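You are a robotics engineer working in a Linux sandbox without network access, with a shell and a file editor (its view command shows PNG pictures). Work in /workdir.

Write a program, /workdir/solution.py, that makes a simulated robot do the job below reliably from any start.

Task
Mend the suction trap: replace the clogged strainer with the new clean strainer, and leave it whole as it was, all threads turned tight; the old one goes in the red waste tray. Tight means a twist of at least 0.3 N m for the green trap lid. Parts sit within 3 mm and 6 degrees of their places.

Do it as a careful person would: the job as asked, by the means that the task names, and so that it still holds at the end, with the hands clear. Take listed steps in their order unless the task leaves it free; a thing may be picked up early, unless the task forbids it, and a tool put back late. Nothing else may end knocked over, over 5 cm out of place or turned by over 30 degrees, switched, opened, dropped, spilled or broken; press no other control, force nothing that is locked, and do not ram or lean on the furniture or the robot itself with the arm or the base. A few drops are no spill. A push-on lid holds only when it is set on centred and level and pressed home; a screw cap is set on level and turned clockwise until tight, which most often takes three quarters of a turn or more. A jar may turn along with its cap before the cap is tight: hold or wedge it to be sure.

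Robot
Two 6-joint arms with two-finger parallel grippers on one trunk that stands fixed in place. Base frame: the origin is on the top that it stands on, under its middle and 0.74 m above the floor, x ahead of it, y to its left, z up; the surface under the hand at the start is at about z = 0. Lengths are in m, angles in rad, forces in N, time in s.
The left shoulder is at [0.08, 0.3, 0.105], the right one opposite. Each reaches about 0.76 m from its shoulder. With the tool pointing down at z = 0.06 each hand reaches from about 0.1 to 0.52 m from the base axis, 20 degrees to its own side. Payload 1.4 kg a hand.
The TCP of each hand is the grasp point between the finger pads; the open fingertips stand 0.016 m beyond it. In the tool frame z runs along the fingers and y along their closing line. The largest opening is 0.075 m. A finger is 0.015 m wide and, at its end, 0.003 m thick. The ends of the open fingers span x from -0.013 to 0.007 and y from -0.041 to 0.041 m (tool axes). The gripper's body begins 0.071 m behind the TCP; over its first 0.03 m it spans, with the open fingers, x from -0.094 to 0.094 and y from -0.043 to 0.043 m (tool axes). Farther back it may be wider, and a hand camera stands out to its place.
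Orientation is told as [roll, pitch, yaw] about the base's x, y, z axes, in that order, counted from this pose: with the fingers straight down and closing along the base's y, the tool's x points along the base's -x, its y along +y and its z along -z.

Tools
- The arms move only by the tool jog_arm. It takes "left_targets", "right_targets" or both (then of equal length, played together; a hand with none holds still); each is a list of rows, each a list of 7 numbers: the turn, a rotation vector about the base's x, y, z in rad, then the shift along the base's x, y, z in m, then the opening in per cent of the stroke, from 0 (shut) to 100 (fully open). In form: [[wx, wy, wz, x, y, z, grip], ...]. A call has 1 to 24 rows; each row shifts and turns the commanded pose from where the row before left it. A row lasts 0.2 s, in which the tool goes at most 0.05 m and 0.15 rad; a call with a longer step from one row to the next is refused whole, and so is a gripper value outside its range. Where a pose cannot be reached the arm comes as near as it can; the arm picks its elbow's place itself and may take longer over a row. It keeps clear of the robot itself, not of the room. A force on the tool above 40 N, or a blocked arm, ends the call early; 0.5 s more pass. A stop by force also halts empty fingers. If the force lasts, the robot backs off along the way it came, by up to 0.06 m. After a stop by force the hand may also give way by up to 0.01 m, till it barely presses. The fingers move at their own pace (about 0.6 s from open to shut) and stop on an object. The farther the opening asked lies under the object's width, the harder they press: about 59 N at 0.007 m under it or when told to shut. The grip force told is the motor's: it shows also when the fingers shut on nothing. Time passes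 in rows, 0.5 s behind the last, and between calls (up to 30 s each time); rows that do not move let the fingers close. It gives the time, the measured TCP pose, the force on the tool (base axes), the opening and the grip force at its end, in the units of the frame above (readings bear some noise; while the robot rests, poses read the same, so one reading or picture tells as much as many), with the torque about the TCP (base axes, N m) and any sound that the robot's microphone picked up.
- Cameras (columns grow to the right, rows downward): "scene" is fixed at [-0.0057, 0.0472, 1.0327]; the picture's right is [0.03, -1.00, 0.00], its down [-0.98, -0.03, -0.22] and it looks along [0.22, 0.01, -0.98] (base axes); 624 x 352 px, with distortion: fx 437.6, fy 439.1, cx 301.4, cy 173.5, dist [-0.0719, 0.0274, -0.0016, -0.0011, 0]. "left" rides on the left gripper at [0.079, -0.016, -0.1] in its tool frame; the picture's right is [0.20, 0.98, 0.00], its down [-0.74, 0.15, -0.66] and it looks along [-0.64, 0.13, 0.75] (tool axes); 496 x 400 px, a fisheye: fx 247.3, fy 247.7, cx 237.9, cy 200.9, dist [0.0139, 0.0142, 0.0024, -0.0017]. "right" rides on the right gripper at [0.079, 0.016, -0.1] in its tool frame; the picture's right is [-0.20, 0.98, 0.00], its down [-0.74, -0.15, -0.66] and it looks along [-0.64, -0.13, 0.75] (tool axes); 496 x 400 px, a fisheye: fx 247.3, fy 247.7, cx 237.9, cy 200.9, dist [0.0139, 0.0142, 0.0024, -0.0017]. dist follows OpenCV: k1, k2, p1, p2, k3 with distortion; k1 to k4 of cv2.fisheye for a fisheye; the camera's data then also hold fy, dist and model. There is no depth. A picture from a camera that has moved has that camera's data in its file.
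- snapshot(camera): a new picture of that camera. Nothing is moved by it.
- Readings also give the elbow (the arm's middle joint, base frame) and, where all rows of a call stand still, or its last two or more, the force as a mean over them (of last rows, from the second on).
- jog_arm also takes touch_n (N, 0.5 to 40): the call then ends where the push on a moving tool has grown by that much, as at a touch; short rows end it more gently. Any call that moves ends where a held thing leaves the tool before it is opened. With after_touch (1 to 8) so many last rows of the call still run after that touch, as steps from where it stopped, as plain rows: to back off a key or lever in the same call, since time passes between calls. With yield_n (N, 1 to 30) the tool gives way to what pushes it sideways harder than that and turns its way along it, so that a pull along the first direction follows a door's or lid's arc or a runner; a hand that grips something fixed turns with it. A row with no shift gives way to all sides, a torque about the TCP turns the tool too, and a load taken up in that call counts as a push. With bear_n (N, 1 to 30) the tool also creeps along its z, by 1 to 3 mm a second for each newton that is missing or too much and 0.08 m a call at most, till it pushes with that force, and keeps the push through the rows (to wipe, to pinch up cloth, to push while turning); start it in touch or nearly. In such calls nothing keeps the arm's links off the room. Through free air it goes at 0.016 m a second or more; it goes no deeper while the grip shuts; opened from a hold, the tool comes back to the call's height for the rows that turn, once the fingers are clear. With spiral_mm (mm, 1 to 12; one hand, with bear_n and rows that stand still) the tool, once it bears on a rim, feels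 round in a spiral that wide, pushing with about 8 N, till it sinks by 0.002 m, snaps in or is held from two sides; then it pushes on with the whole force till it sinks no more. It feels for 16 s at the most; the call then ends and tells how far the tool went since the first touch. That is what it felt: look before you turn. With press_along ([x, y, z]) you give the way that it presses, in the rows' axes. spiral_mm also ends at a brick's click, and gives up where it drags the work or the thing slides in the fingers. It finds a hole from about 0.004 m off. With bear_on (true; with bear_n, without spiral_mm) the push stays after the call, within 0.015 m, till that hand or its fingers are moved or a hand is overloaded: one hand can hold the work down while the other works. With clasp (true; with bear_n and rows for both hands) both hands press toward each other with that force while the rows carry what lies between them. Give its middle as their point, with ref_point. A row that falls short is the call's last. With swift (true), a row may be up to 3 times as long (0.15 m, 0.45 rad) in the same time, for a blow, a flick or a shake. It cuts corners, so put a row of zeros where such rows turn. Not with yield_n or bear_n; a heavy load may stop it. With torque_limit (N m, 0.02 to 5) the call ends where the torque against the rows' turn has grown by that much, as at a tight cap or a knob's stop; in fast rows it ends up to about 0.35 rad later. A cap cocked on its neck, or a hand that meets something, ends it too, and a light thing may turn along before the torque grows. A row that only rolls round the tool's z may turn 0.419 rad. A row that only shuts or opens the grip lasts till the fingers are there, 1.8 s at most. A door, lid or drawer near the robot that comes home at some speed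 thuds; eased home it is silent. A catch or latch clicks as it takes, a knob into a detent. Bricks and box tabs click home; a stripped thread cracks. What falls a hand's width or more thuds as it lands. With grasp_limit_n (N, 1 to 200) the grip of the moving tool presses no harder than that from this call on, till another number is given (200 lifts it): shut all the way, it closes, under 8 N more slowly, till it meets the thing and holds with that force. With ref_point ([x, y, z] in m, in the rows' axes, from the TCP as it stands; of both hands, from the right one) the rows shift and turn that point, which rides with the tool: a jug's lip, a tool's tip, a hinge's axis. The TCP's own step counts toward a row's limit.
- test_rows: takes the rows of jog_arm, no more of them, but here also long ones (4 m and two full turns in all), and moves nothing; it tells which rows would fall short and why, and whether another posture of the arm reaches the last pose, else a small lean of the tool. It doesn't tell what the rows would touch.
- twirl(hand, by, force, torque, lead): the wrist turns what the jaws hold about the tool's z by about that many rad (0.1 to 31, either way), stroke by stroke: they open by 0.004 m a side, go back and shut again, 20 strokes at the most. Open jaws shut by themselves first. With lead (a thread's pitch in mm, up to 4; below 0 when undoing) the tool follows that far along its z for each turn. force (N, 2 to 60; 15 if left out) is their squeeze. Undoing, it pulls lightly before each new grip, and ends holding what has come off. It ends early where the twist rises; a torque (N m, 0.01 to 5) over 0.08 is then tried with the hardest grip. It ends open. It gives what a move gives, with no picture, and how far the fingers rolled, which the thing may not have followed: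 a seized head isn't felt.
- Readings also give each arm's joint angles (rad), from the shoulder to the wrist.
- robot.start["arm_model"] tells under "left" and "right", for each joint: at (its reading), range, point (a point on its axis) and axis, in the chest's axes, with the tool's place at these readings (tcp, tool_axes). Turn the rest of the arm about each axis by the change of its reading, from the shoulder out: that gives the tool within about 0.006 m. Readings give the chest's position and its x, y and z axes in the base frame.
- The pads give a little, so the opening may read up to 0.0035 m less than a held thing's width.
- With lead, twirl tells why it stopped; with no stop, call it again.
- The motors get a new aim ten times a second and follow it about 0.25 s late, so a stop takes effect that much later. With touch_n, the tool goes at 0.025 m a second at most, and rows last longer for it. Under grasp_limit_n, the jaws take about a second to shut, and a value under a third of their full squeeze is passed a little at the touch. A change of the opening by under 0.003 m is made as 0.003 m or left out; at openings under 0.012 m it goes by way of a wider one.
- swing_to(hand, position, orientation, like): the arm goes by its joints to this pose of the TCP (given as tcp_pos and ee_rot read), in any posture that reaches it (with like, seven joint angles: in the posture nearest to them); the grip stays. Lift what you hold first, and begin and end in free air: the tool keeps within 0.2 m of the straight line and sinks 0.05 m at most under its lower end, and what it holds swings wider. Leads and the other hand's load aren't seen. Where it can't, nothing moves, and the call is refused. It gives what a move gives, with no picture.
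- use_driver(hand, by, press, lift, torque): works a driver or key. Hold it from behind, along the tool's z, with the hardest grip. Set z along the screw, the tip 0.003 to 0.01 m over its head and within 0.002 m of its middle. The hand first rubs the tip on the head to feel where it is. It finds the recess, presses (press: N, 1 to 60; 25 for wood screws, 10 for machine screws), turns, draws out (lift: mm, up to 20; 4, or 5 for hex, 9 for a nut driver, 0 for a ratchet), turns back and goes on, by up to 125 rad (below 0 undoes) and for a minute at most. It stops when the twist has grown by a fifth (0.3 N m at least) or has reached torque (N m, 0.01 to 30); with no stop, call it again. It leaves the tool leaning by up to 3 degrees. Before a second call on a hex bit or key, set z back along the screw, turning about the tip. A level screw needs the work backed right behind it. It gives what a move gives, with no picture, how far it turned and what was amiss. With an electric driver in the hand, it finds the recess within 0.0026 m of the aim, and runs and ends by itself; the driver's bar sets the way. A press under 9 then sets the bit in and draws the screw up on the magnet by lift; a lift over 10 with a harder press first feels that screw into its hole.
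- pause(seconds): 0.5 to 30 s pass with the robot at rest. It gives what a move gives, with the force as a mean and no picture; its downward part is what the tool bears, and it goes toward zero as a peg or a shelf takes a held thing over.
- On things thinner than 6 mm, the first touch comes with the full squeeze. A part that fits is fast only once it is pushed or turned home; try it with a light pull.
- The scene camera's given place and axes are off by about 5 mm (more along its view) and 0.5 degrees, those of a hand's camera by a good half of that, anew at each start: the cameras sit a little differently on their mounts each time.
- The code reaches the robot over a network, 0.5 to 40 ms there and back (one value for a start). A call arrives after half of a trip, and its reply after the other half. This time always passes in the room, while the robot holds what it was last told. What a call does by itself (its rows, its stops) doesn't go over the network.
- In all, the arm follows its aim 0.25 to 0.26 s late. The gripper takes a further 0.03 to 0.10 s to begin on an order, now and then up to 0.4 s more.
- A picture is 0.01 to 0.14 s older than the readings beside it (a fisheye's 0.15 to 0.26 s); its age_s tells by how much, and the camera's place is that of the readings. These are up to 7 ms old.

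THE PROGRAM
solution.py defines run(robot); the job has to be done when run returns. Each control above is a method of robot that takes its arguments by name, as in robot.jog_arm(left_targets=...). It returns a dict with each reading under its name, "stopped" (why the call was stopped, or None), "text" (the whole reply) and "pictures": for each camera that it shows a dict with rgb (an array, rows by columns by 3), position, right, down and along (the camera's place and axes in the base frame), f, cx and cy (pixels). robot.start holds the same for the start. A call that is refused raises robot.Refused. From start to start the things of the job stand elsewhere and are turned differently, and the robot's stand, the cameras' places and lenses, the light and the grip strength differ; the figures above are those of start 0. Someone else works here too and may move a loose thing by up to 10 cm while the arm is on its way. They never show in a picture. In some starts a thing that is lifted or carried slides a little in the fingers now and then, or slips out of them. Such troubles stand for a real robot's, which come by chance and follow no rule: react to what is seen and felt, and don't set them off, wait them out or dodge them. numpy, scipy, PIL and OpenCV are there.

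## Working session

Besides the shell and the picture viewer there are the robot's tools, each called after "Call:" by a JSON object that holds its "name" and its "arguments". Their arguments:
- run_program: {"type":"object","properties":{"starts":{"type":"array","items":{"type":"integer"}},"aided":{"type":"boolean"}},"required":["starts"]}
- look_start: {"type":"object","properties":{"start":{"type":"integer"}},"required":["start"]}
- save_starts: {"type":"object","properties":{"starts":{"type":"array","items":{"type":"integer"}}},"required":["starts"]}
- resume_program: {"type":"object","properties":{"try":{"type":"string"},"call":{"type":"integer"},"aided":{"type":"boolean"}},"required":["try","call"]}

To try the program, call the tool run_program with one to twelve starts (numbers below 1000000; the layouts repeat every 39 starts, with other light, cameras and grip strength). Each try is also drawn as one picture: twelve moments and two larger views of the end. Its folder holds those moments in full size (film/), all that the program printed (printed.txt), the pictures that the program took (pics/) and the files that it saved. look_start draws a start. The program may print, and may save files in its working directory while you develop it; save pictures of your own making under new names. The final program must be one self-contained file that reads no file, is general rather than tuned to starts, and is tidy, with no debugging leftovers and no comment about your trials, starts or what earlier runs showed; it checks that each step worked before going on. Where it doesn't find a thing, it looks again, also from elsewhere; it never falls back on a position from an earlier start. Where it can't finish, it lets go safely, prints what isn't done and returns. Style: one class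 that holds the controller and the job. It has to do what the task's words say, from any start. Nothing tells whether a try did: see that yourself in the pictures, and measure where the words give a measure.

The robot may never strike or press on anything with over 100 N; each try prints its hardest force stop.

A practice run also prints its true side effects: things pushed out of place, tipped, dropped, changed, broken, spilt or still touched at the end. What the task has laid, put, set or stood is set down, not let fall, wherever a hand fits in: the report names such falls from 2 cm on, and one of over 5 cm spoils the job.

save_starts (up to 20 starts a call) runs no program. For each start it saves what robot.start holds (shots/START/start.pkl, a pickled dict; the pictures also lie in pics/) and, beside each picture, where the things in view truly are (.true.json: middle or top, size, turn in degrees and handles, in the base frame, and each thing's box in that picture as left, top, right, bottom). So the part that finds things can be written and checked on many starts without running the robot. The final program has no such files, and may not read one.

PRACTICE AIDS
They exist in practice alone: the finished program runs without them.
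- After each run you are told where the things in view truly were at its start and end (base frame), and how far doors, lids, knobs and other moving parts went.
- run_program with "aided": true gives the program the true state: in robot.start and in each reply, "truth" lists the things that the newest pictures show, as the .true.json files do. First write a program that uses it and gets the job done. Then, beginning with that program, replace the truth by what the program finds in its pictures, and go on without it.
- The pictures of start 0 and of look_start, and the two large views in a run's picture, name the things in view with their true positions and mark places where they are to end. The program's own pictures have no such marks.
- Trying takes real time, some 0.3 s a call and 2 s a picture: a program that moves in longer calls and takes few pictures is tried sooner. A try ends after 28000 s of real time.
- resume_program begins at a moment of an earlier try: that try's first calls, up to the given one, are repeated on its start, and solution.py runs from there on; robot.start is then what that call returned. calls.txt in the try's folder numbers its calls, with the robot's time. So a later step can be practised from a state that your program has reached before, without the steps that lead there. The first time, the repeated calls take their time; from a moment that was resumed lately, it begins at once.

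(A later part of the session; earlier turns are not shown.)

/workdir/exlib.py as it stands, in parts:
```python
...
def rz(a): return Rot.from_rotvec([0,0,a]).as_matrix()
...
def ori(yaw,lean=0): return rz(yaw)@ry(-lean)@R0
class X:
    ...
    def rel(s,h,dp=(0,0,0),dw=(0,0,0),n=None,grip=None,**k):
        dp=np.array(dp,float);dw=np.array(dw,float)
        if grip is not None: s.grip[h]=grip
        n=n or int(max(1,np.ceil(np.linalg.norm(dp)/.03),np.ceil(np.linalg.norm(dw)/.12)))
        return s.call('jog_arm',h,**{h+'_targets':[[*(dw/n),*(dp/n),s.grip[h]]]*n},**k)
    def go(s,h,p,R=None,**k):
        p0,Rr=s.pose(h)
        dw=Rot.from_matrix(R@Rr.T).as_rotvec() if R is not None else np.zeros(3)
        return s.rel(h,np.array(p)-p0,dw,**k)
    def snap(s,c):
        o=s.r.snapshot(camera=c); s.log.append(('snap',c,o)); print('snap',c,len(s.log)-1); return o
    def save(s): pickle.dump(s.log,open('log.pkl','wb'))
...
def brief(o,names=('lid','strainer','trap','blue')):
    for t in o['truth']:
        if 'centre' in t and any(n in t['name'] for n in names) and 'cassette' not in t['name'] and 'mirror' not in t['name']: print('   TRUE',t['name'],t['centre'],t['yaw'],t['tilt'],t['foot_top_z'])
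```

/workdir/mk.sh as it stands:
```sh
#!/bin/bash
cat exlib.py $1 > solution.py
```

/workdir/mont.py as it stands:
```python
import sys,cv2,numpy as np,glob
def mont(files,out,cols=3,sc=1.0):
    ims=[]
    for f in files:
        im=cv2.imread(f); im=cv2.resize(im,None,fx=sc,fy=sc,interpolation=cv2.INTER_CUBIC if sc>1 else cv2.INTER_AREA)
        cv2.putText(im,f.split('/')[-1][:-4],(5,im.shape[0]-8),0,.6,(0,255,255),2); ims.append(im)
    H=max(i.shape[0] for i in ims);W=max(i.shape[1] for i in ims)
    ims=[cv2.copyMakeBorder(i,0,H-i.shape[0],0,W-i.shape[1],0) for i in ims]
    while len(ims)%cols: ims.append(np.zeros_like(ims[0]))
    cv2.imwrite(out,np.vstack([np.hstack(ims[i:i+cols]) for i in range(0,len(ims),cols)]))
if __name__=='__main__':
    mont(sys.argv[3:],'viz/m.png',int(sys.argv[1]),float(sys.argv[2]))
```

Call:
{"name": "resume_program", "arguments": {"try": "007_start0", "call": 78, "aided": true}}

```text
start 0: the program ran to its end; ended at 159 s after 28 calls; force stops 0; side effects: sx baffle is still touched; picture: runs/008_start0/film.png
truly, at the start (base frame, m): suction trap middle [0.194, 0.05, 0.049], turned -58.0 degrees; clean strainer middle [0.321, 0.261, 0.04], turned 38.0 degrees; green trap lid middle [0.194, 0.05, 0.107], turned -58.0 degrees; red waste tray top [0.352, -0.165, 0.004], turned -103.0 degrees; yellow probe middle [0.391, -0.382, 0.019], turned -90.0 degrees; green plugger middle [0.359, -0.382, 0.019], turned -90.0 degrees; blue mirror middle [0.327, -0.387, 0.019], turned -90.0 degrees; instrument rest middle [0.31, -0.368, 0.01], turned -90.0 degrees; black spatula middle [0.295, -0.386, 0.019], turned -90.0 degrees; leaflet middle [0.519, 0.173, 0.133], turned -88.0 degrees; red waste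 tray middle [0.352, -0.165, 0.014], turned -103.0 degrees; purple burnisher middle [0.263, -0.382, 0.019], turned -90.0 degrees; red scaler middle [0.231, -0.382, 0.019], turned -90.0 degrees; leaflet middle [0.624, -0.28, 0.133], turned -90.0 degrees; large cassette lid middle [0.437, -0.61, 0.125], turned to 112.0 degrees (shut 0.0, open 112.0); large steel cassette middle [0.31, -0.61, 0.018], turned -90.0 degrees
truly, at the end (base frame, m): suction trap middle [0.194, 0.05, 0.049], turned -58.0 degrees; clean strainer middle [0.346, 0.279, 0.04], turned 29.0 degrees; blue baffle middle [0.195, 0.05, 0.124], turned -28.0 degrees; green trap lid middle [0.32, 0.327, 0.045], turned 8.0 degrees; clogged strainer middle [0.195, 0.051, 0.075], turned -56.0 degrees; red waste tray top [0.352, -0.165, 0.004], turned -103.0 degrees; yellow probe middle [0.391, -0.382, 0.019], turned -90.0 degrees; green plugger middle [0.359, -0.382, 0.019], turned -90.0 degrees; blue mirror middle [0.327, -0.387, 0.019], turned -90.0 degrees; instrument rest middle [0.31, -0.368, 0.01], turned -90.0 degrees; black spatula middle [0.295, -0.386, 0.019], turned -90.0 degrees; red waste tray middle [0.352, -0.165, 0.014], turned -103.0 degrees; purple burnisher middle [0.263, -0.382, 0.019], turned -90.0 degrees; red scaler middle [0.231, -0.382, 0.019], turned -90.0 degrees; leaflet middle [0.624, -0.28, 0.133], turned -90.0 degrees; large cassette lid middle [0.437, -0.61, 0.125], turned to 112.0 degrees (shut 0.0, open 112.0)
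truly, parts that move: large cassette lid turns from 0 (shut) to 112 (open) degrees: 112 at the start, 112 to 112 on the way, 112 at the end
075] -56.0 0 [0.035, 0.114]
jog_arm t 153.4 p [0.1954, 0.0558, 0.1485] r [0.007, -0.02, -0.981] F [0.5, 0.3, 2.0] M [0.07, 0.0, 0.02] w 0.075 0.0 stop None []
jog_arm t 154.2 p [0.1946, 0.0516, 0.1395] r [0.007, 0.003, -1.094] F [0.4, 0.5, 1.4] M [0.12, 0.01, 0.03] w 0.075 0.1 stop None []
snap left 20
   TRUE suction trap [0.194, 0.05, 0.049] -58.0 0 [0.0, 0.098]
   TRUE clean strainer [0.346, 0.279, 0.04] 29.0 0 [0.0, 0.079]
   TRUE blue baffle [0.194, 0.051, 0.102] -28.0 0 [0.085, 0.119]
   TRUE green trap lid [0.32, 0.327, 0.045] 8.0 42 [-0.01, 0.101]
   TRUE clogged strainer [0.195, 0.052, 0.075] -56.0 0 [0.035, 0.114]
jog_arm t 155.5 p [0.1914, 0.0445, 0.1209] r [0.0, -0.007, -1.115] F [-0.3, -0.3, 1.4] M [0.07, 0.01, -0.06] w 0.0449 0.1 stop None []
snap left 22
   TRUE suction trap [0.194, 0.05, 0.049] -58.0 0 [0.0, 0.098]
   TRUE clean strainer [0.346, 0.279, 0.04] 29.0 0 [0.0, 0.079]
   TRUE blue baffle [0.194, 0.051, 0.102] -28.0 0 [0.085, 0.119]
   TRUE green trap lid [0.32, 0.327, 0.045] 8.0 42 [-0.01, 0.101]
   TRUE clogged strainer [0.195, 0.052, 0.075] -56.0 0 [0.035, 0.114]
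jog_arm t 157.8 p [0.1889, 0.0435, 0.1203] r [-0.012, -0.007, -1.115] F [0.9, 0.1, 3.0] M [0.05, 0.06, -0.05] w 0.022 16.4 stop None []
snap left 24
   TRUE suction trap [0.194, 0.05, 0.049] -58.0 0 [0.0, 0.098]
   TRUE clean strainer [0.346, 0.279, 0.04] 29.0 0 [0.0, 0.079]
   TRUE blue baffle [0.195, 0.051, 0.102] -28.0 0 [0.085, 0.119]
   TRUE green trap lid [0.32, 0.327, 0.045] 8.0 42 [-0.01, 0.101]
   TRUE clogged strainer [0.195, 0.052, 0.075] -56.0 0 [0.035, 0.114]
jog_arm t 159.2 p [0.1895, 0.0435, 0.1425] r [-0.012, -0.011, -1.116] F [-2.0, 4.3, -2.8] M [-0.05, 0.01, -0.04] w 0.022 16.2 stop None []
snap left 26
   TRUE {'name': 'suction trap', 'centre': [0.194, 0.05, 0.049], 'size': [0.17, 0.14, 0.098], 'yaw': -58.0, 'tilt': 0, 'foot_top_z': [0.0, 0.098]}
   TRUE {'name': 'clean strainer', 'centre': [0.346, 0.279, 0.04], 'size': [0.06, 0.06, 0.079], 'yaw': 29.0, 'tilt': 0, 'foot_top_z': [0.0, 0.079]}
   TRUE {'name': 'blue baffle', 'centre': [0.195, 0.05, 0.124], 'size': [0.06, 0.06, 0.034], 'yaw': -28.0, 'tilt': 0, 'foot_top_z': [0.107, 0.141]}
   TRUE {'name': 'green trap lid', 'centre': [0.32, 0.327, 0.045], 'size': [0.088, 0.088, 0.043], 'yaw': 8.0, 'tilt': 42, 'foot_top_z': [-0.01, 0.101]}
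   TRUE {'name': 'clogged strainer', 'centre': [0.195, 0.051, 0.075], 'size': [0.06, 0.06, 0.079], 'yaw': -56.0, 'tilt': 0, 'foot_top_z': [0.035, 0.114]}
snap scene 27
```

```bash
cd /workdir; cut -c1-170 runs/008_start0/printed.txt | grep -v snap | grep -v "clean str"| grep -v "suction" | head -40;  python3 mont.py 4 1 runs/008_start0/pics/*left.png
```

```text
jog_arm t 133.7 p [0.1884, 0.0449, 0.1721] r [0.005, 0.005, -0.03] F [-2.3, 3.8, -3.0] M [-0.07, 0.04, 0.05] w 0.0433 0.1 stop None []
    TEXT ['left hand out of reach, approached as far as the arm can: row 5 (row 5: joint 4 at its end (1 is at the shoulder); short by 0.003 m and 0.192 rad)']
jog_arm t 135.3 p [0.1907, 0.045, 0.2008] r [-0.133, -0.099, -0.054] F [1.7, -3.7, 3.1] M [0.05, -0.04, 0.04] w 0.0433 0.0 stop None []
   TRUE blue baffle [0.194, 0.051, 0.102] -28.0 0 [0.085, 0.119]
   TRUE green trap lid [0.32, 0.327, 0.045] 8.0 42 [-0.01, 0.101]
   TRUE clogged strainer [0.195, 0.052, 0.075] -56.0 0 [0.035, 0.114]
jog_arm t 137.4 p [0.3003, 0.1242, 0.2012] r [-0.149, -0.124, -0.042] F [-5.5, 2.8, -4.4] M [0.02, -0.04, 0.06] w 0.0433 0.1 stop None []
jog_arm t 138.9 p [0.2984, 0.1249, 0.1306] r [-0.007, 0.0, -0.077] F [0.8, 1.0, 1.1] M [-0.01, 0.11, -0.05] w 0.0433 0.0 stop None []
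   TRUE blue baffle [0.194, 0.051, 0.102] -28.0 0 [0.085, 0.119]
   TRUE green trap lid [0.32, 0.327, 0.045] 8.0 42 [-0.01, 0.101]
   TRUE clogged strainer [0.195, 0.052, 0.075] -56.0 0 [0.035, 0.114]
jog_arm t 143.1 p [0.3008, 0.1234, 0.0398] r [0.0, -0.007, -0.075] F [0.7, 0.1, 2.3] M [-0.03, 0.12, -0.04] w 0.0433 0.1 stop None []
   TRUE blue baffle [0.194, 0.051, 0.102] -28.0 0 [0.085, 0.119]
   TRUE green trap lid [0.32, 0.327, 0.045] 8.0 42 [-0.01, 0.101]
   TRUE clogged strainer [0.195, 0.052, 0.075] -56.0 0 [0.035, 0.114]
jog_arm t 144.0 p [0.3012, 0.123, 0.0384] r [0.0, -0.007, -0.073] F [-0.7, 0.7, 2.0] M [-0.03, 0.06, 0.01] w 0.075 0.1 stop None []
jog_arm t 144.9 p [0.3026, 0.1223, 0.0623] r [0.009, 0.007, -0.075] F [0.1, -0.6, -3.0] M [-0.09, -0.06, -0.04] w 0.075 0.1 stop None []
   TRUE blue baffle [0.194, 0.051, 0.102] -28.0 0 [0.085, 0.119]
   TRUE green trap lid [0.32, 0.327, 0.045] 8.0 42 [-0.01, 0.101]
   TRUE clogged strainer [0.195, 0.052, 0.075] -56.0 0 [0.035, 0.114]
jog_arm t 146.0 p [0.3057, 0.1212, 0.1321] r [0.005, 0.002, -0.075] F [0.9, 0.5, -1.6] M [-0.12, -0.07, 0.01] w 0.075 0.1 stop None []
   TRUE blue baffle [0.194, 0.051, 0.102] -28.0 0 [0.085, 0.119]
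   TRUE green trap lid [0.32, 0.327, 0.045] 8.0 42 [-0.01, 0.101]
   TRUE clogged strainer [0.195, 0.052, 0.075] -56.0 0 [0.035, 0.114]
jog_arm t 148.4 p [0.1887, 0.0518, 0.1656] r [0.0, 0.014, -1.043] F [0.4, -1.0, -2.6] M [-0.05, -0.02, 0.03] w 0.075 0.0 stop None []
   TRUE blue baffle [0.194, 0.051, 0.102] -28.0 0 [0.085, 0.119]
   TRUE green trap lid [0.32, 0.327, 0.045] 8.0 42 [-0.01, 0.101]
   TRUE clogged strainer [0.195, 0.052, 0.075] -56.0 0 [0.035, 0.114]
jog_arm t 150.9 p [0.1929, 0.0473, 0.1727] r [0.005, -0.008, 0.039] F [2.5, -4.0, 2.5] M [-0.05, 0.03, -0.06] w 0.075 0.0 stop None []
   TRUE blue baffle [0.194, 0.051, 0.102] -28.0 0 [0.085, 0.119]
   TRUE green trap lid [0.32, 0.327, 0.045] 8.0 42 [-0.01, 0.101]
   TRUE clogged strainer [0.195, 0.052, 0.075] -56.0 0 [0.035, 0.114]
jog_arm t 153.4 p [0.1954, 0.0558, 0.1485] r [0.007, -0.02, -0.981] F [0.5, 0.3, 2.0] M [0.07, 0.0, 0.02] w 0.075 0.0 stop None []
jog_arm t 154.2 p [0.1946, 0.0516, 0.1395] r [0.007, 0.003, -1.094] F [0.4, 0.5, 1.4] M [0.12, 0.01, 0.03] w 0.075 0.1 stop None []
   TRUE blue baffle [0.194, 0.051, 0.102] -28.0 0 [0.085, 0.119]
   TRUE green trap lid [0.32, 0.327, 0.045] 8.0 42 [-0.01, 0.101]
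   TRUE clogged strainer [0.195, 0.052, 0.075] -56.0 0 [0.035, 0.114]
jog_arm t 155.5 p [0.1914, 0.0445, 0.1209] r [0.0, -0.007, -1.115] F [-0.3, -0.3, 1.4] M [0.07, 0.01, -0.06] w 0.0449 0.1 stop None []
   TRUE blue baffle [0.194, 0.051, 0.102] -28.0 0 [0.085, 0.119]
   TRUE green trap lid [0.32, 0.327, 0.045] 8.0 42 [-0.01, 0.101]
```

View /workdir/viz/m.png

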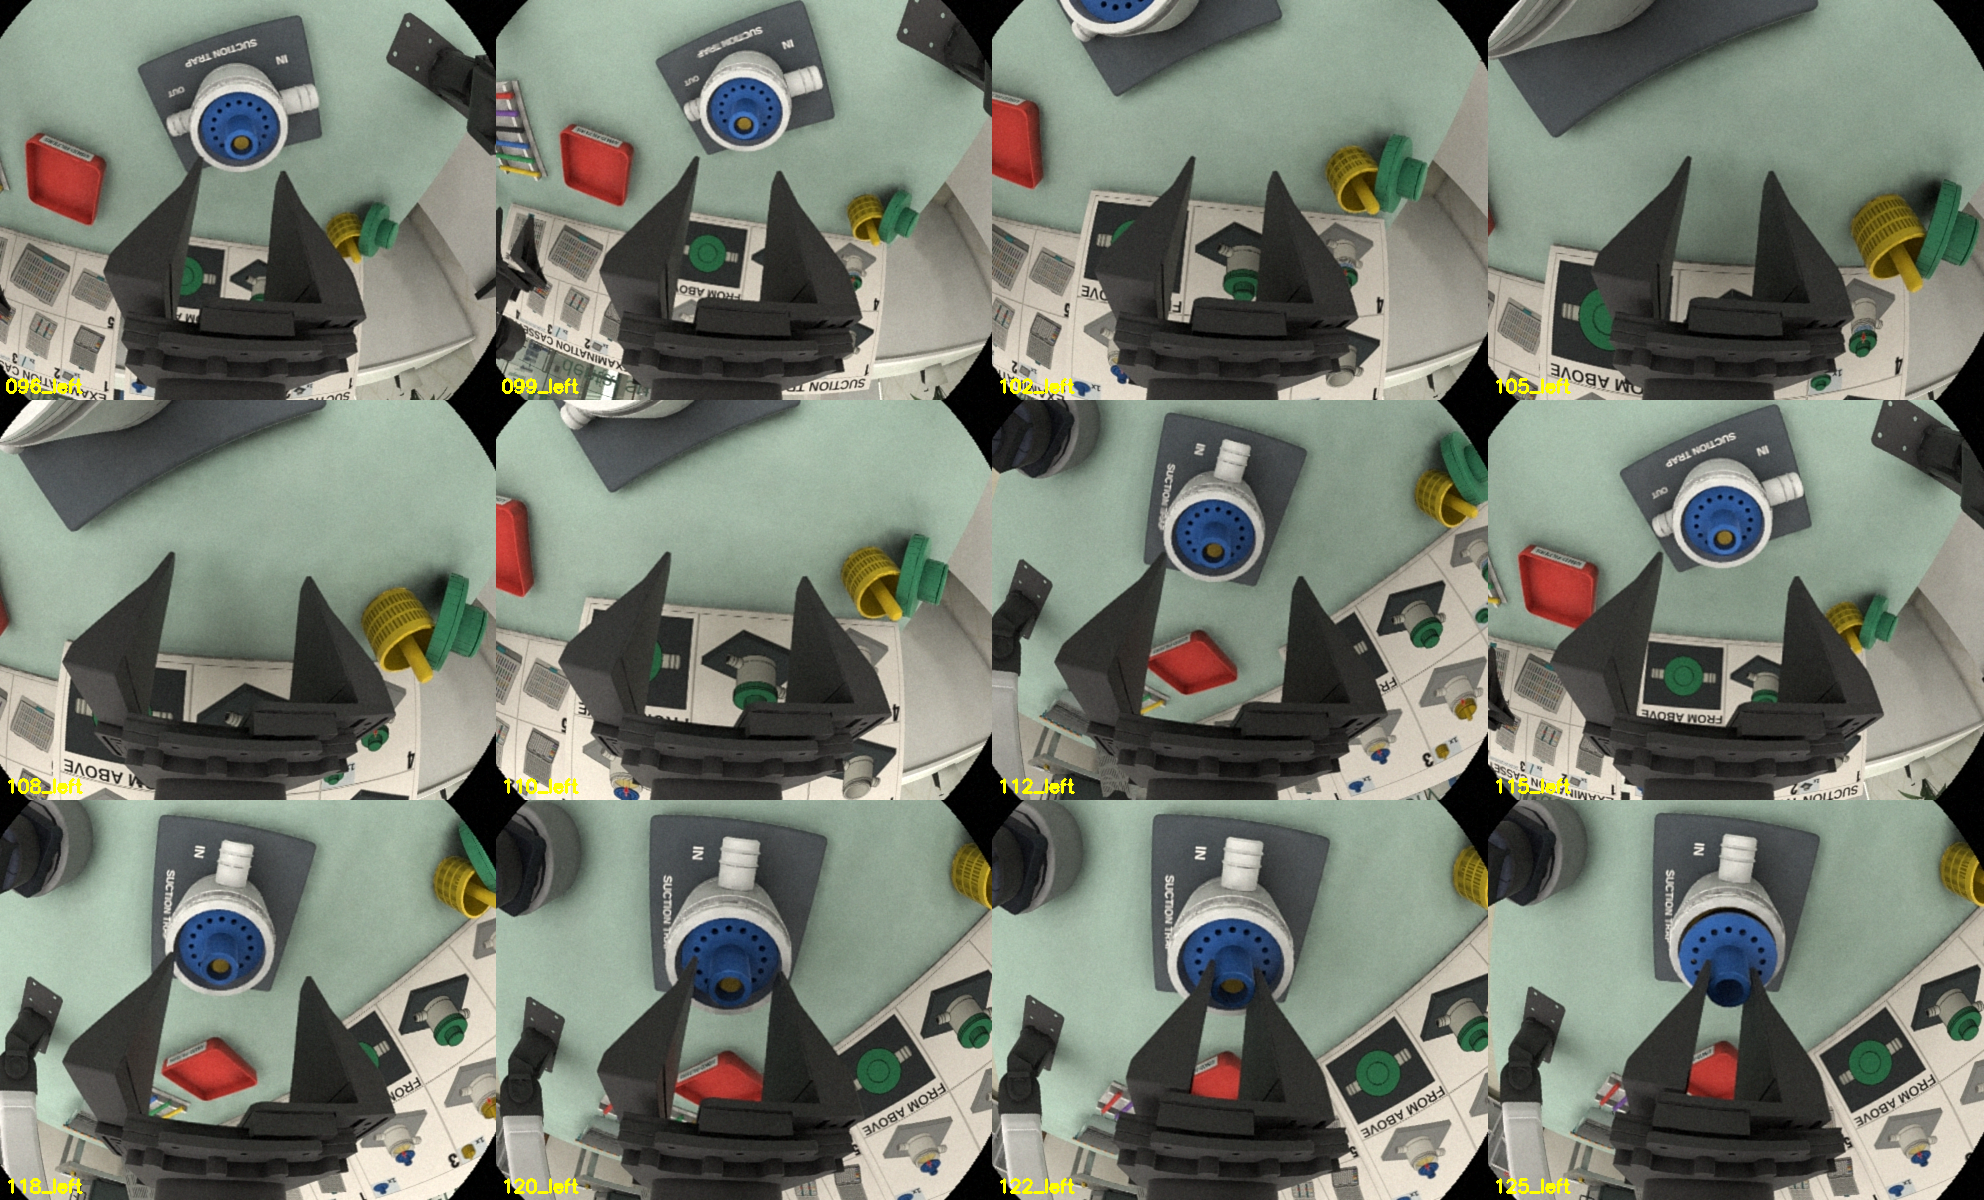

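```bash
cd /workdir; cat > e5.py <<'E'
def run(robot):
    x=X(robot); h='left'; x.grip[h]=0
    yaw=np.arctan2(.05-.3,.194-.06)
    x.rel(h,dp=(0,0,.025),n=3)
    brief(x.snap('left'),['baffle'])
    x.rel(h,dp=(.12,.05,0),n=8)
    x.rel(h,dp=(0,0,-.1),n=5)
    brief(x.snap('left'),['baffle'])
    x.rel(h,dp=(0,0,-.05),n=10,touch_n=4)
    brief(x.snap('left'),['baffle'])
    x.rel(h,grip=60)
    x.rel(h,dp=(0,0,.04),grip=100)
    brief(x.snap('left'),['baffle'])
    x.rel(h,dp=(0,0,.09))
    x.snap('left')
    x.go(h,[.194,.05,.165],ori(yaw))
    x.snap('left')
    x.go(h,[.190,.046,.14],ori(yaw))
    x.go(h,[.190,.046,.14],ori(yaw))
    x.snap('left')
    x.go(h,[.190,.045,.112],ori(yaw),grip=50)
    x.snap('left')
    x.rel(h,grip=0,grasp_limit_n=20)
    brief(x.snap('left'),['clog'])
    x.rel(h,dp=(0,0,.04),n=4)
    brief(x.snap('left'),['clog'])
    x.rel(h,dp=(0,0,.04),n=4,dw=rz(yaw)@np.array([0,-.15,0]))
    brief(x.snap('left'),['clog'])
    x.rel(h,dp=(.05,-.07,0.0),n=6,dw=rz(yaw)@np.array([0,-.15,0]))
    brief(x.snap('left'),['clog'])
    x.rel(h,dp=(.05,-.07,-.05),n=6,dw=rz(yaw)@np.array([0,.2,0]))
    x.rel(h,dp=(0,0,-.07),n=10,touch_n=4)
    brief(x.snap('left'),['clog'])
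    x.rel(h,grip=60)
    x.rel(h,dp=(0,0,.08),grip=100,dw=rz(yaw)@np.array([0,-.1,0]))
    brief(x.snap('left'),['clog'])
    x.go(h,[.194,.05,.165],ori(yaw))
    x.snap('left')
    x.go(h,[.23,-.02,.165],ori(yaw,.05))
    x.snap('left')
    x.go(h,[.194,.05,.13],ori(yaw+.8))
    x.snap('left');x.snap('scene')
    x.save()
E
./mk.sh e5.py; tail -3 runs/008_start0/calls.txt
```

```text
104 159.2 s jog_arm
105 159.2 s snapshot
106 159.2 s snapshot
```

Call:
{"name": "resume_program", "arguments": {"try": "008_start0", "call": 104, "aided": true}}

```text
start 0: the program ran to its end; ended at 191 s after 40 calls; force stops 0; side effects: sx old was dropped, not set down; picture: runs/009_start0/film.png
truly, at the start (base frame, m): suction trap middle [0.194, 0.05, 0.049], turned -58.0 degrees; clean strainer middle [0.321, 0.261, 0.04], turned 38.0 degrees; green trap lid middle [0.194, 0.05, 0.107], turned -58.0 degrees; red waste tray top [0.352, -0.165, 0.004], turned -103.0 degrees; yellow probe middle [0.391, -0.382, 0.019], turned -90.0 degrees; green plugger middle [0.359, -0.382, 0.019], turned -90.0 degrees; blue mirror middle [0.327, -0.387, 0.019], turned -90.0 degrees; instrument rest middle [0.31, -0.368, 0.01], turned -90.0 degrees; black spatula middle [0.295, -0.386, 0.019], turned -90.0 degrees; leaflet middle [0.519, 0.173, 0.133], turned -88.0 degrees; red waste tray middle [0.352, -0.165, 0.014], turned -103.0 degrees; purple burnisher middle [0.263, -0.382, 0.019], turned -90.0 degrees; red scaler middle [0.231, -0.382, 0.019], turned -90.0 degrees; leaflet middle [0.624, -0.28, 0.133], turned -90.0 degrees; large cassette lid middle [0.437, -0.61, 0.125], turned to 112.0 degrees (shut 0.0, open 112.0); large steel cassette middle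 [0.31, -0.61, 0.018], turned -90.0 degrees
truly, at the end (base frame, m): suction trap middle [0.194, 0.05, 0.049], turned -58.0 degrees; clean strainer middle [0.346, 0.279, 0.04], turned 29.0 degrees; blue baffle middle [0.278, 0.089, 0.028], turned -36.0 degrees; green trap lid middle [0.32, 0.327, 0.045], turned 8.0 degrees; clogged strainer middle [0.228, -0.079, 0.04], turned -101.0 degrees; red waste tray top [0.358, -0.168, 0.004], turned -106.0 degrees; yellow probe middle [0.391, -0.382, 0.019], turned -90.0 degrees; green plugger middle [0.359, -0.382, 0.019], turned -90.0 degrees; blue mirror middle [0.327, -0.387, 0.019], turned -90.0 degrees; instrument rest middle [0.31, -0.368, 0.01], turned -90.0 degrees; black spatula middle [0.295, -0.386, 0.019], turned -90.0 degrees; red waste tray middle [0.358, -0.168, 0.014], turned -106.0 degrees; purple burnisher middle [0.263, -0.382, 0.019], turned -90.0 degrees; red scaler middle [0.231, -0.382, 0.019], turned -90.0 degrees; leaflet middle [0.624, -0.28, 0.133], turned -90.0 degrees; large cassette lid middle [0.437, -0.61, 0.125], turned to 112.0 degrees (shut 0.0, open 112.0)
truly, parts that move: large cassette lid turns from 0 (shut) to 112 (open) degrees: 112 at the start, 112 to 112 on the way, 112 at the end
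UE clogged strainer [0.195, 0.05, 0.108] -56.0 0 [0.068, 0.147]
jog_arm t 179.1 p [0.1889, 0.0464, 0.1847] r [-0.005, -0.136, -1.084] F [-0.1, -1.2, -3.2] M [-0.01, 0.02, 0.06] w 0.0133 17.4 stop None []
snap left 24
   TRUE clogged strainer [0.195, 0.049, 0.145] -56.0 7 [0.102, 0.188]
jog_arm t 180.9 p [0.2329, -0.0183, 0.1927] r [0.002, -0.302, -1.087] F [-3.3, 5.0, -5.0] M [0.07, 0.04, 0.01] w 0.0133 16.9 stop None []
snap left 26
   TRUE clogged strainer [0.241, -0.021, 0.153] -57.0 16 [0.106, 0.2]
jog_arm t 182.5 p [0.2695, -0.0735, 0.1626] r [0.002, -0.215, -1.091] F [-4.4, 8.1, -6.0] M [-0.06, -0.02, 0.06] w 0.0133 17.4 stop None []
    TEXT ['left hand out of reach, approached as far as the arm can: row 5 (row 5: joint 4 at its end (1 is at the shoulder); short by 0.017 m and 0.035 rad)']
jog_arm t 183.7 p [0.2697, -0.0741, 0.1592] r [0.001, -0.211, -1.089] F [-2.7, 4.5, -4.2] M [-0.07, -0.06, -0.01] w 0.0133 16.9 stop stopped in row 2 (left hand): the force on the tool changed by as much as was asked; the commanded pose now lies on the row's line, as far along as the tool got []
    TEXT ["stopped in row 2 (left hand): the force on the tool changed by as much as was asked; the commanded pose now lies on the row's line, as far along as the tool got"]
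snap left 29
   TRUE clogged strainer [0.278, -0.074, 0.119] -57.0 11 [0.074, 0.164]
jog_arm t 185.0 p [0.2692, -0.0732, 0.1592] r [0.002, -0.208, -1.089] F [-3.5, 6.2, -5.0] M [0.0, -0.01, 0.02] w 0.0454 0.1 stop None []
jog_arm t 186.2 p [0.2693, -0.0729, 0.1627] r [0.002, -0.213, -1.089] F [-1.4, 3.2, -3.7] M [-0.05, -0.04, 0.02] w 0.075 0.0 stop None []
    TEXT ['left hand out of reach, approached as far as the arm can: row 1 (row 1: joint 4 at its end (1 is at the shoulder); short by 0.018 m and 0.017 rad)']
snap left 32
   TRUE clogged strainer [0.228, -0.079, 0.04] -101.0 0 [0.0, 0.079]
jog_arm t 187.8 p [0.1979, 0.0465, 0.1711] r [-0.005, -0.018, -1.086] F [3.0, -2.5, 2.3] M [-0.09, -0.01, -0.06] w 0.075 0.1 stop None []
snap left 34
jog_arm t 188.9 p [0.2151, 0.0094, 0.1684] r [-0.005, -0.047, -1.077] F [-2.1, 4.7, -4.3] M [-0.05, 0.0, -0.03] w 0.075 0.0 stop None []
    TEXT ['left hand out of reach, approached as far as the arm can: row 3 (row 3: joint 4 at its end (1 is at the shoulder); short by 0.025 m and 0.0 rad)']
snap left 36
jog_arm t 190.8 p [0.1921, 0.0481, 0.1267] r [0.021, 0.032, -0.323] F [2.8, -4.0, 1.6] M [0.01, 0.1, -0.04] w 0.075 0.1 stop None []
snap left 38
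snap scene 39
```

```bash
cd /workdir; cut -c1-170 runs/009_start0/printed.txt | grep -v snap | head -22;  python3 mont.py 4 1 $(ls runs/009_start0/pics/*left.png | tail -16)
```

```text
jog_arm t 160.3 p [0.19, 0.0431, 0.1681] r [-0.012, -0.016, -1.115] F [-1.9, 4.9, -3.1] M [-0.08, 0.0, -0.03] w 0.022 16.8 stop None []
   TRUE blue baffle [0.195, 0.049, 0.15] -28.0 1 [0.132, 0.167]
jog_arm t 162.5 p [0.2613, 0.0737, 0.1663] r [-0.009, -0.007, -1.108] F [-4.5, 3.7, -4.2] M [-0.07, -0.05, 0.04] w 0.0214 16.0 stop None []
    TEXT ['left hand out of reach, approached as far as the arm can: row 6 (row 6: joint 4 at its end (1 is at the shoulder); short by 0.016 m and 0.0 rad)']
jog_arm t 164.1 p [0.2588, 0.0753, 0.0739] r [-0.012, 0.009, -1.11] F [-0.8, -1.1, 1.9] M [0.01, 0.05, 0.08] w 0.0214 15.4 stop None []
   TRUE blue baffle [0.261, 0.082, 0.056] -34.0 1 [0.039, 0.074]
jog_arm t 165.9 p [0.2605, 0.0721, 0.0545] r [-0.009, -0.01, -1.112] F [0.5, -0.5, 2.2] M [0.06, 0.1, -0.01] w 0.0214 15.8 stop stopped in row 7 (left hand): the force on
    TEXT ["stopped in row 7 (left hand): the force on the tool changed by as much as was asked; the commanded pose now lies on the row's line, as far along as the tool go
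   TRUE blue baffle [0.263, 0.08, 0.037] -34.0 1 [0.02, 0.054]
jog_arm t 166.8 p [0.265, 0.074, 0.0553] r [0.007, -0.012, -1.114] F [0.7, 0.3, 0.4] M [0.02, 0.01, -0.06] w 0.0454 0.4 stop None []
jog_arm t 167.8 p [0.2686, 0.0725, 0.0828] r [0.01, -0.005, -1.117] F [1.7, 0.3, -2.3] M [-0.07, -0.09, 0.0] w 0.0749 0.0 stop None []
   TRUE blue baffle [0.278, 0.089, 0.028] -36.0 26 [-0.004, 0.061]
jog_arm t 168.9 p [0.2678, 0.0718, 0.1631] r [0.005, -0.016, -1.114] F [0.1, 2.2, -2.1] M [-0.02, -0.12, -0.08] w 0.075 0.1 stop None []
    TEXT ['left hand out of reach, approached as far as the arm can: row 3 (row 3: joint 4 at its end (1 is at the shoulder); short by 0.014 m and 0.0 rad)']
jog_arm t 170.0 p [0.1931, 0.0504, 0.1685] r [-0.005, 0.009, -1.103] F [3.1, -4.3, 2.4] M [0.05, -0.07, -0.06] w 0.075 0.2 stop None []
jog_arm t 170.8 p [0.1844, 0.0522, 0.1424] r [-0.002, 0.037, -1.063] F [3.4, -4.5, 2.3] M [0.08, -0.01, -0.05] w 0.075 0.0 stop None []
jog_arm t 171.5 p [0.1895, 0.041, 0.1395] r [-0.004, -0.017, -1.056] F [2.5, -2.9, 1.6] M [0.05, 0.05, 0.0] w 0.075 0.1 stop None []
jog_arm t 172.7 p [0.1873, 0.0464, 0.1166] r [-0.009, -0.004, -1.082] F [1.7, -4.8, 3.1] M [0.07, -0.1, 0.01] w 0.0577 0.1 stop None []
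jog_arm t 176.5 p [0.1897, 0.0438, 0.1138] r [-0.005, -0.019, -1.084] F [2.7, -4.8, 1.8] M [0.06, 0.08, 0.04] w 0.0133 17.5 stop None []
   TRUE clogged strainer [0.195, 0.05, 0.075] -56.0 0 [0.035, 0.114]
jog_arm t 177.8 p [0.1896, 0.0442, 0.1469] r [-0.005, -0.021, -1.084] F [-1.1, 2.3, -2.9] M [-0.09, -0.02, 0.01] w 0.0133 17.0 stop None []
   TRUE clogged strainer [0.195, 0.05, 0.108] -56.0 0 [0.068, 0.147]
```

View /workdir/viz/m.png

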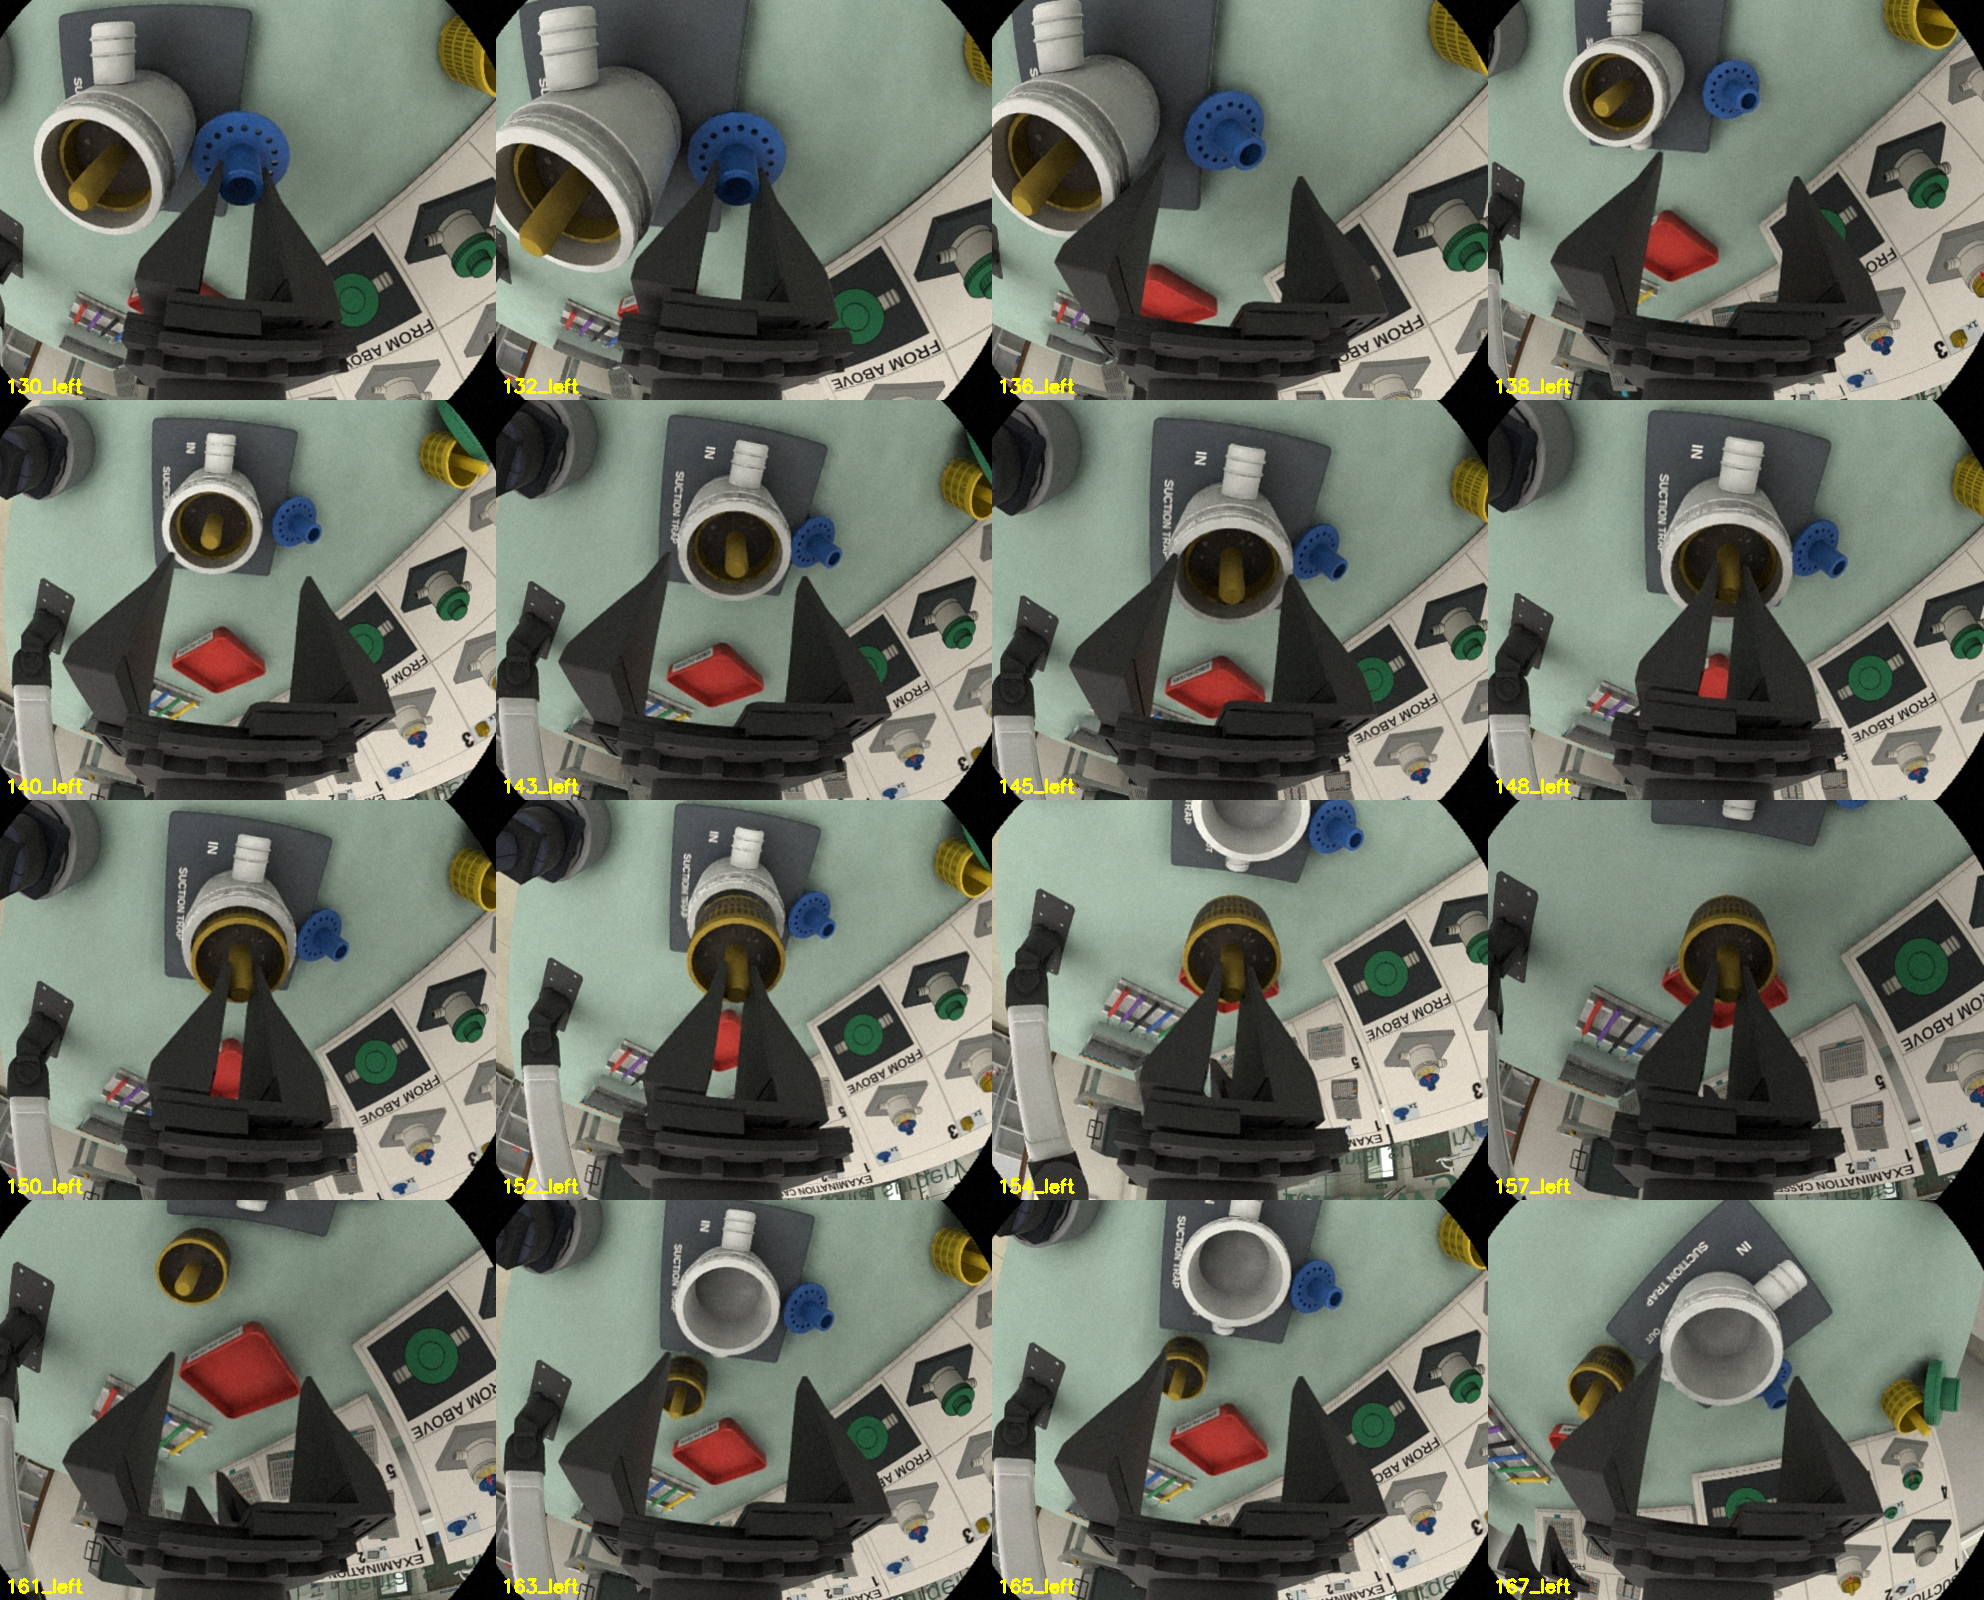

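```bash
cd /workdir; python3 -c "
import cv2,numpy as np
def c(f,x,y,w=160,h=160,s=4): return cv2.resize(cv2.imread(f)[y:y+h,x:x+w],None,fx=s,fy=s,interpolation=cv2.INTER_CUBIC)
a=[c('runs/004_start0/pics/013_left.png',145,60),c('runs/008_start0/pics/105_left.png',336,150),c('runs/009_start0/pics/132_left.png',160,70)]
b=[c('runs/009_start0/pics/130_left.png',0,0,256,256,2.5),c('runs/009_start0/pics/167_left.png',100,0,256,256,2.5),c('runs/008_start0/pics/118_left.png',145,50)]
cv2.imwrite('viz/z.png',np.vstack([np.hstack(a),np.hstack(b)]))
"
python3 - <<'E'
import pickle,numpy as np
from scipy.spatial.transform import Rotation as Rot
R0=np.diag([-1.,1,-1])
for s in [0,1,2,3,5,11,17,39]:
    st=pickle.load(open(f'/workdir/shots/{s}/start.pkl','rb'))
    p=st['pictures']['left']; R=Rot.from_euler('xyz',st['left_ee_rot']).as_matrix()@R0
    print(s,(R.T@(p['position']-st['left_tcp_pos'])).round(4),(R.T@p['right']).round(3),(R.T@p['along']).round(3),p['f'],p['fy'],p['cx'],p['cy'],p['dist'])
E
```

```text
0 [ 0.0786 -0.0149 -0.1003] [ 0.201  0.98  -0.   ] [-0.644  0.132  0.753] 247.3 247.7 237.9 200.9 [ 0.0139  0.0142  0.0024 -0.0017]
1 [ 0.0782 -0.0153 -0.1005] [0.206 0.979 0.001] [-0.642  0.134  0.755] 247.3 247.7 237.9 200.9 [ 0.0139  0.0142  0.0024 -0.0017]
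2 [ 0.0786 -0.0151 -0.1002] [0.203 0.979 0.002] [-0.642  0.132  0.755] 247.3 247.7 237.9 200.9 [ 0.0139  0.0142  0.0024 -0.0017]
3 [ 0.0787 -0.0153 -0.1003] [0.205 0.979 0.   ] [-0.642  0.134  0.755] 247.3 247.7 237.9 200.9 [ 0.0139  0.0142  0.0024 -0.0017]
5 [ 0.0783 -0.0154 -0.1001] [ 0.202  0.979 -0.   ] [-0.643  0.133  0.754] 247.3 247.7 237.9 200.9 [ 0.0139  0.0142  0.0024 -0.0017]
11 [ 0.0783 -0.0153 -0.1001] [ 0.205  0.979 -0.001] [-0.643  0.135  0.754] 247.3 247.7 237.9 200.9 [ 0.0139  0.0142  0.0024 -0.0017]
17 [ 0.0786 -0.0153 -0.1001] [0.203 0.979 0.   ] [-0.643  0.133  0.754] 247.3 247.7 237.9 200.9 [ 0.0139  0.0142  0.0024 -0.0017]
39 [ 0.0786 -0.015  -0.1002] [ 0.201  0.98  -0.001] [-0.644  0.133  0.753] 247.3 247.7 237.9 200.9 [ 0.0139  0.0142  0.0024 -0.0017]
```

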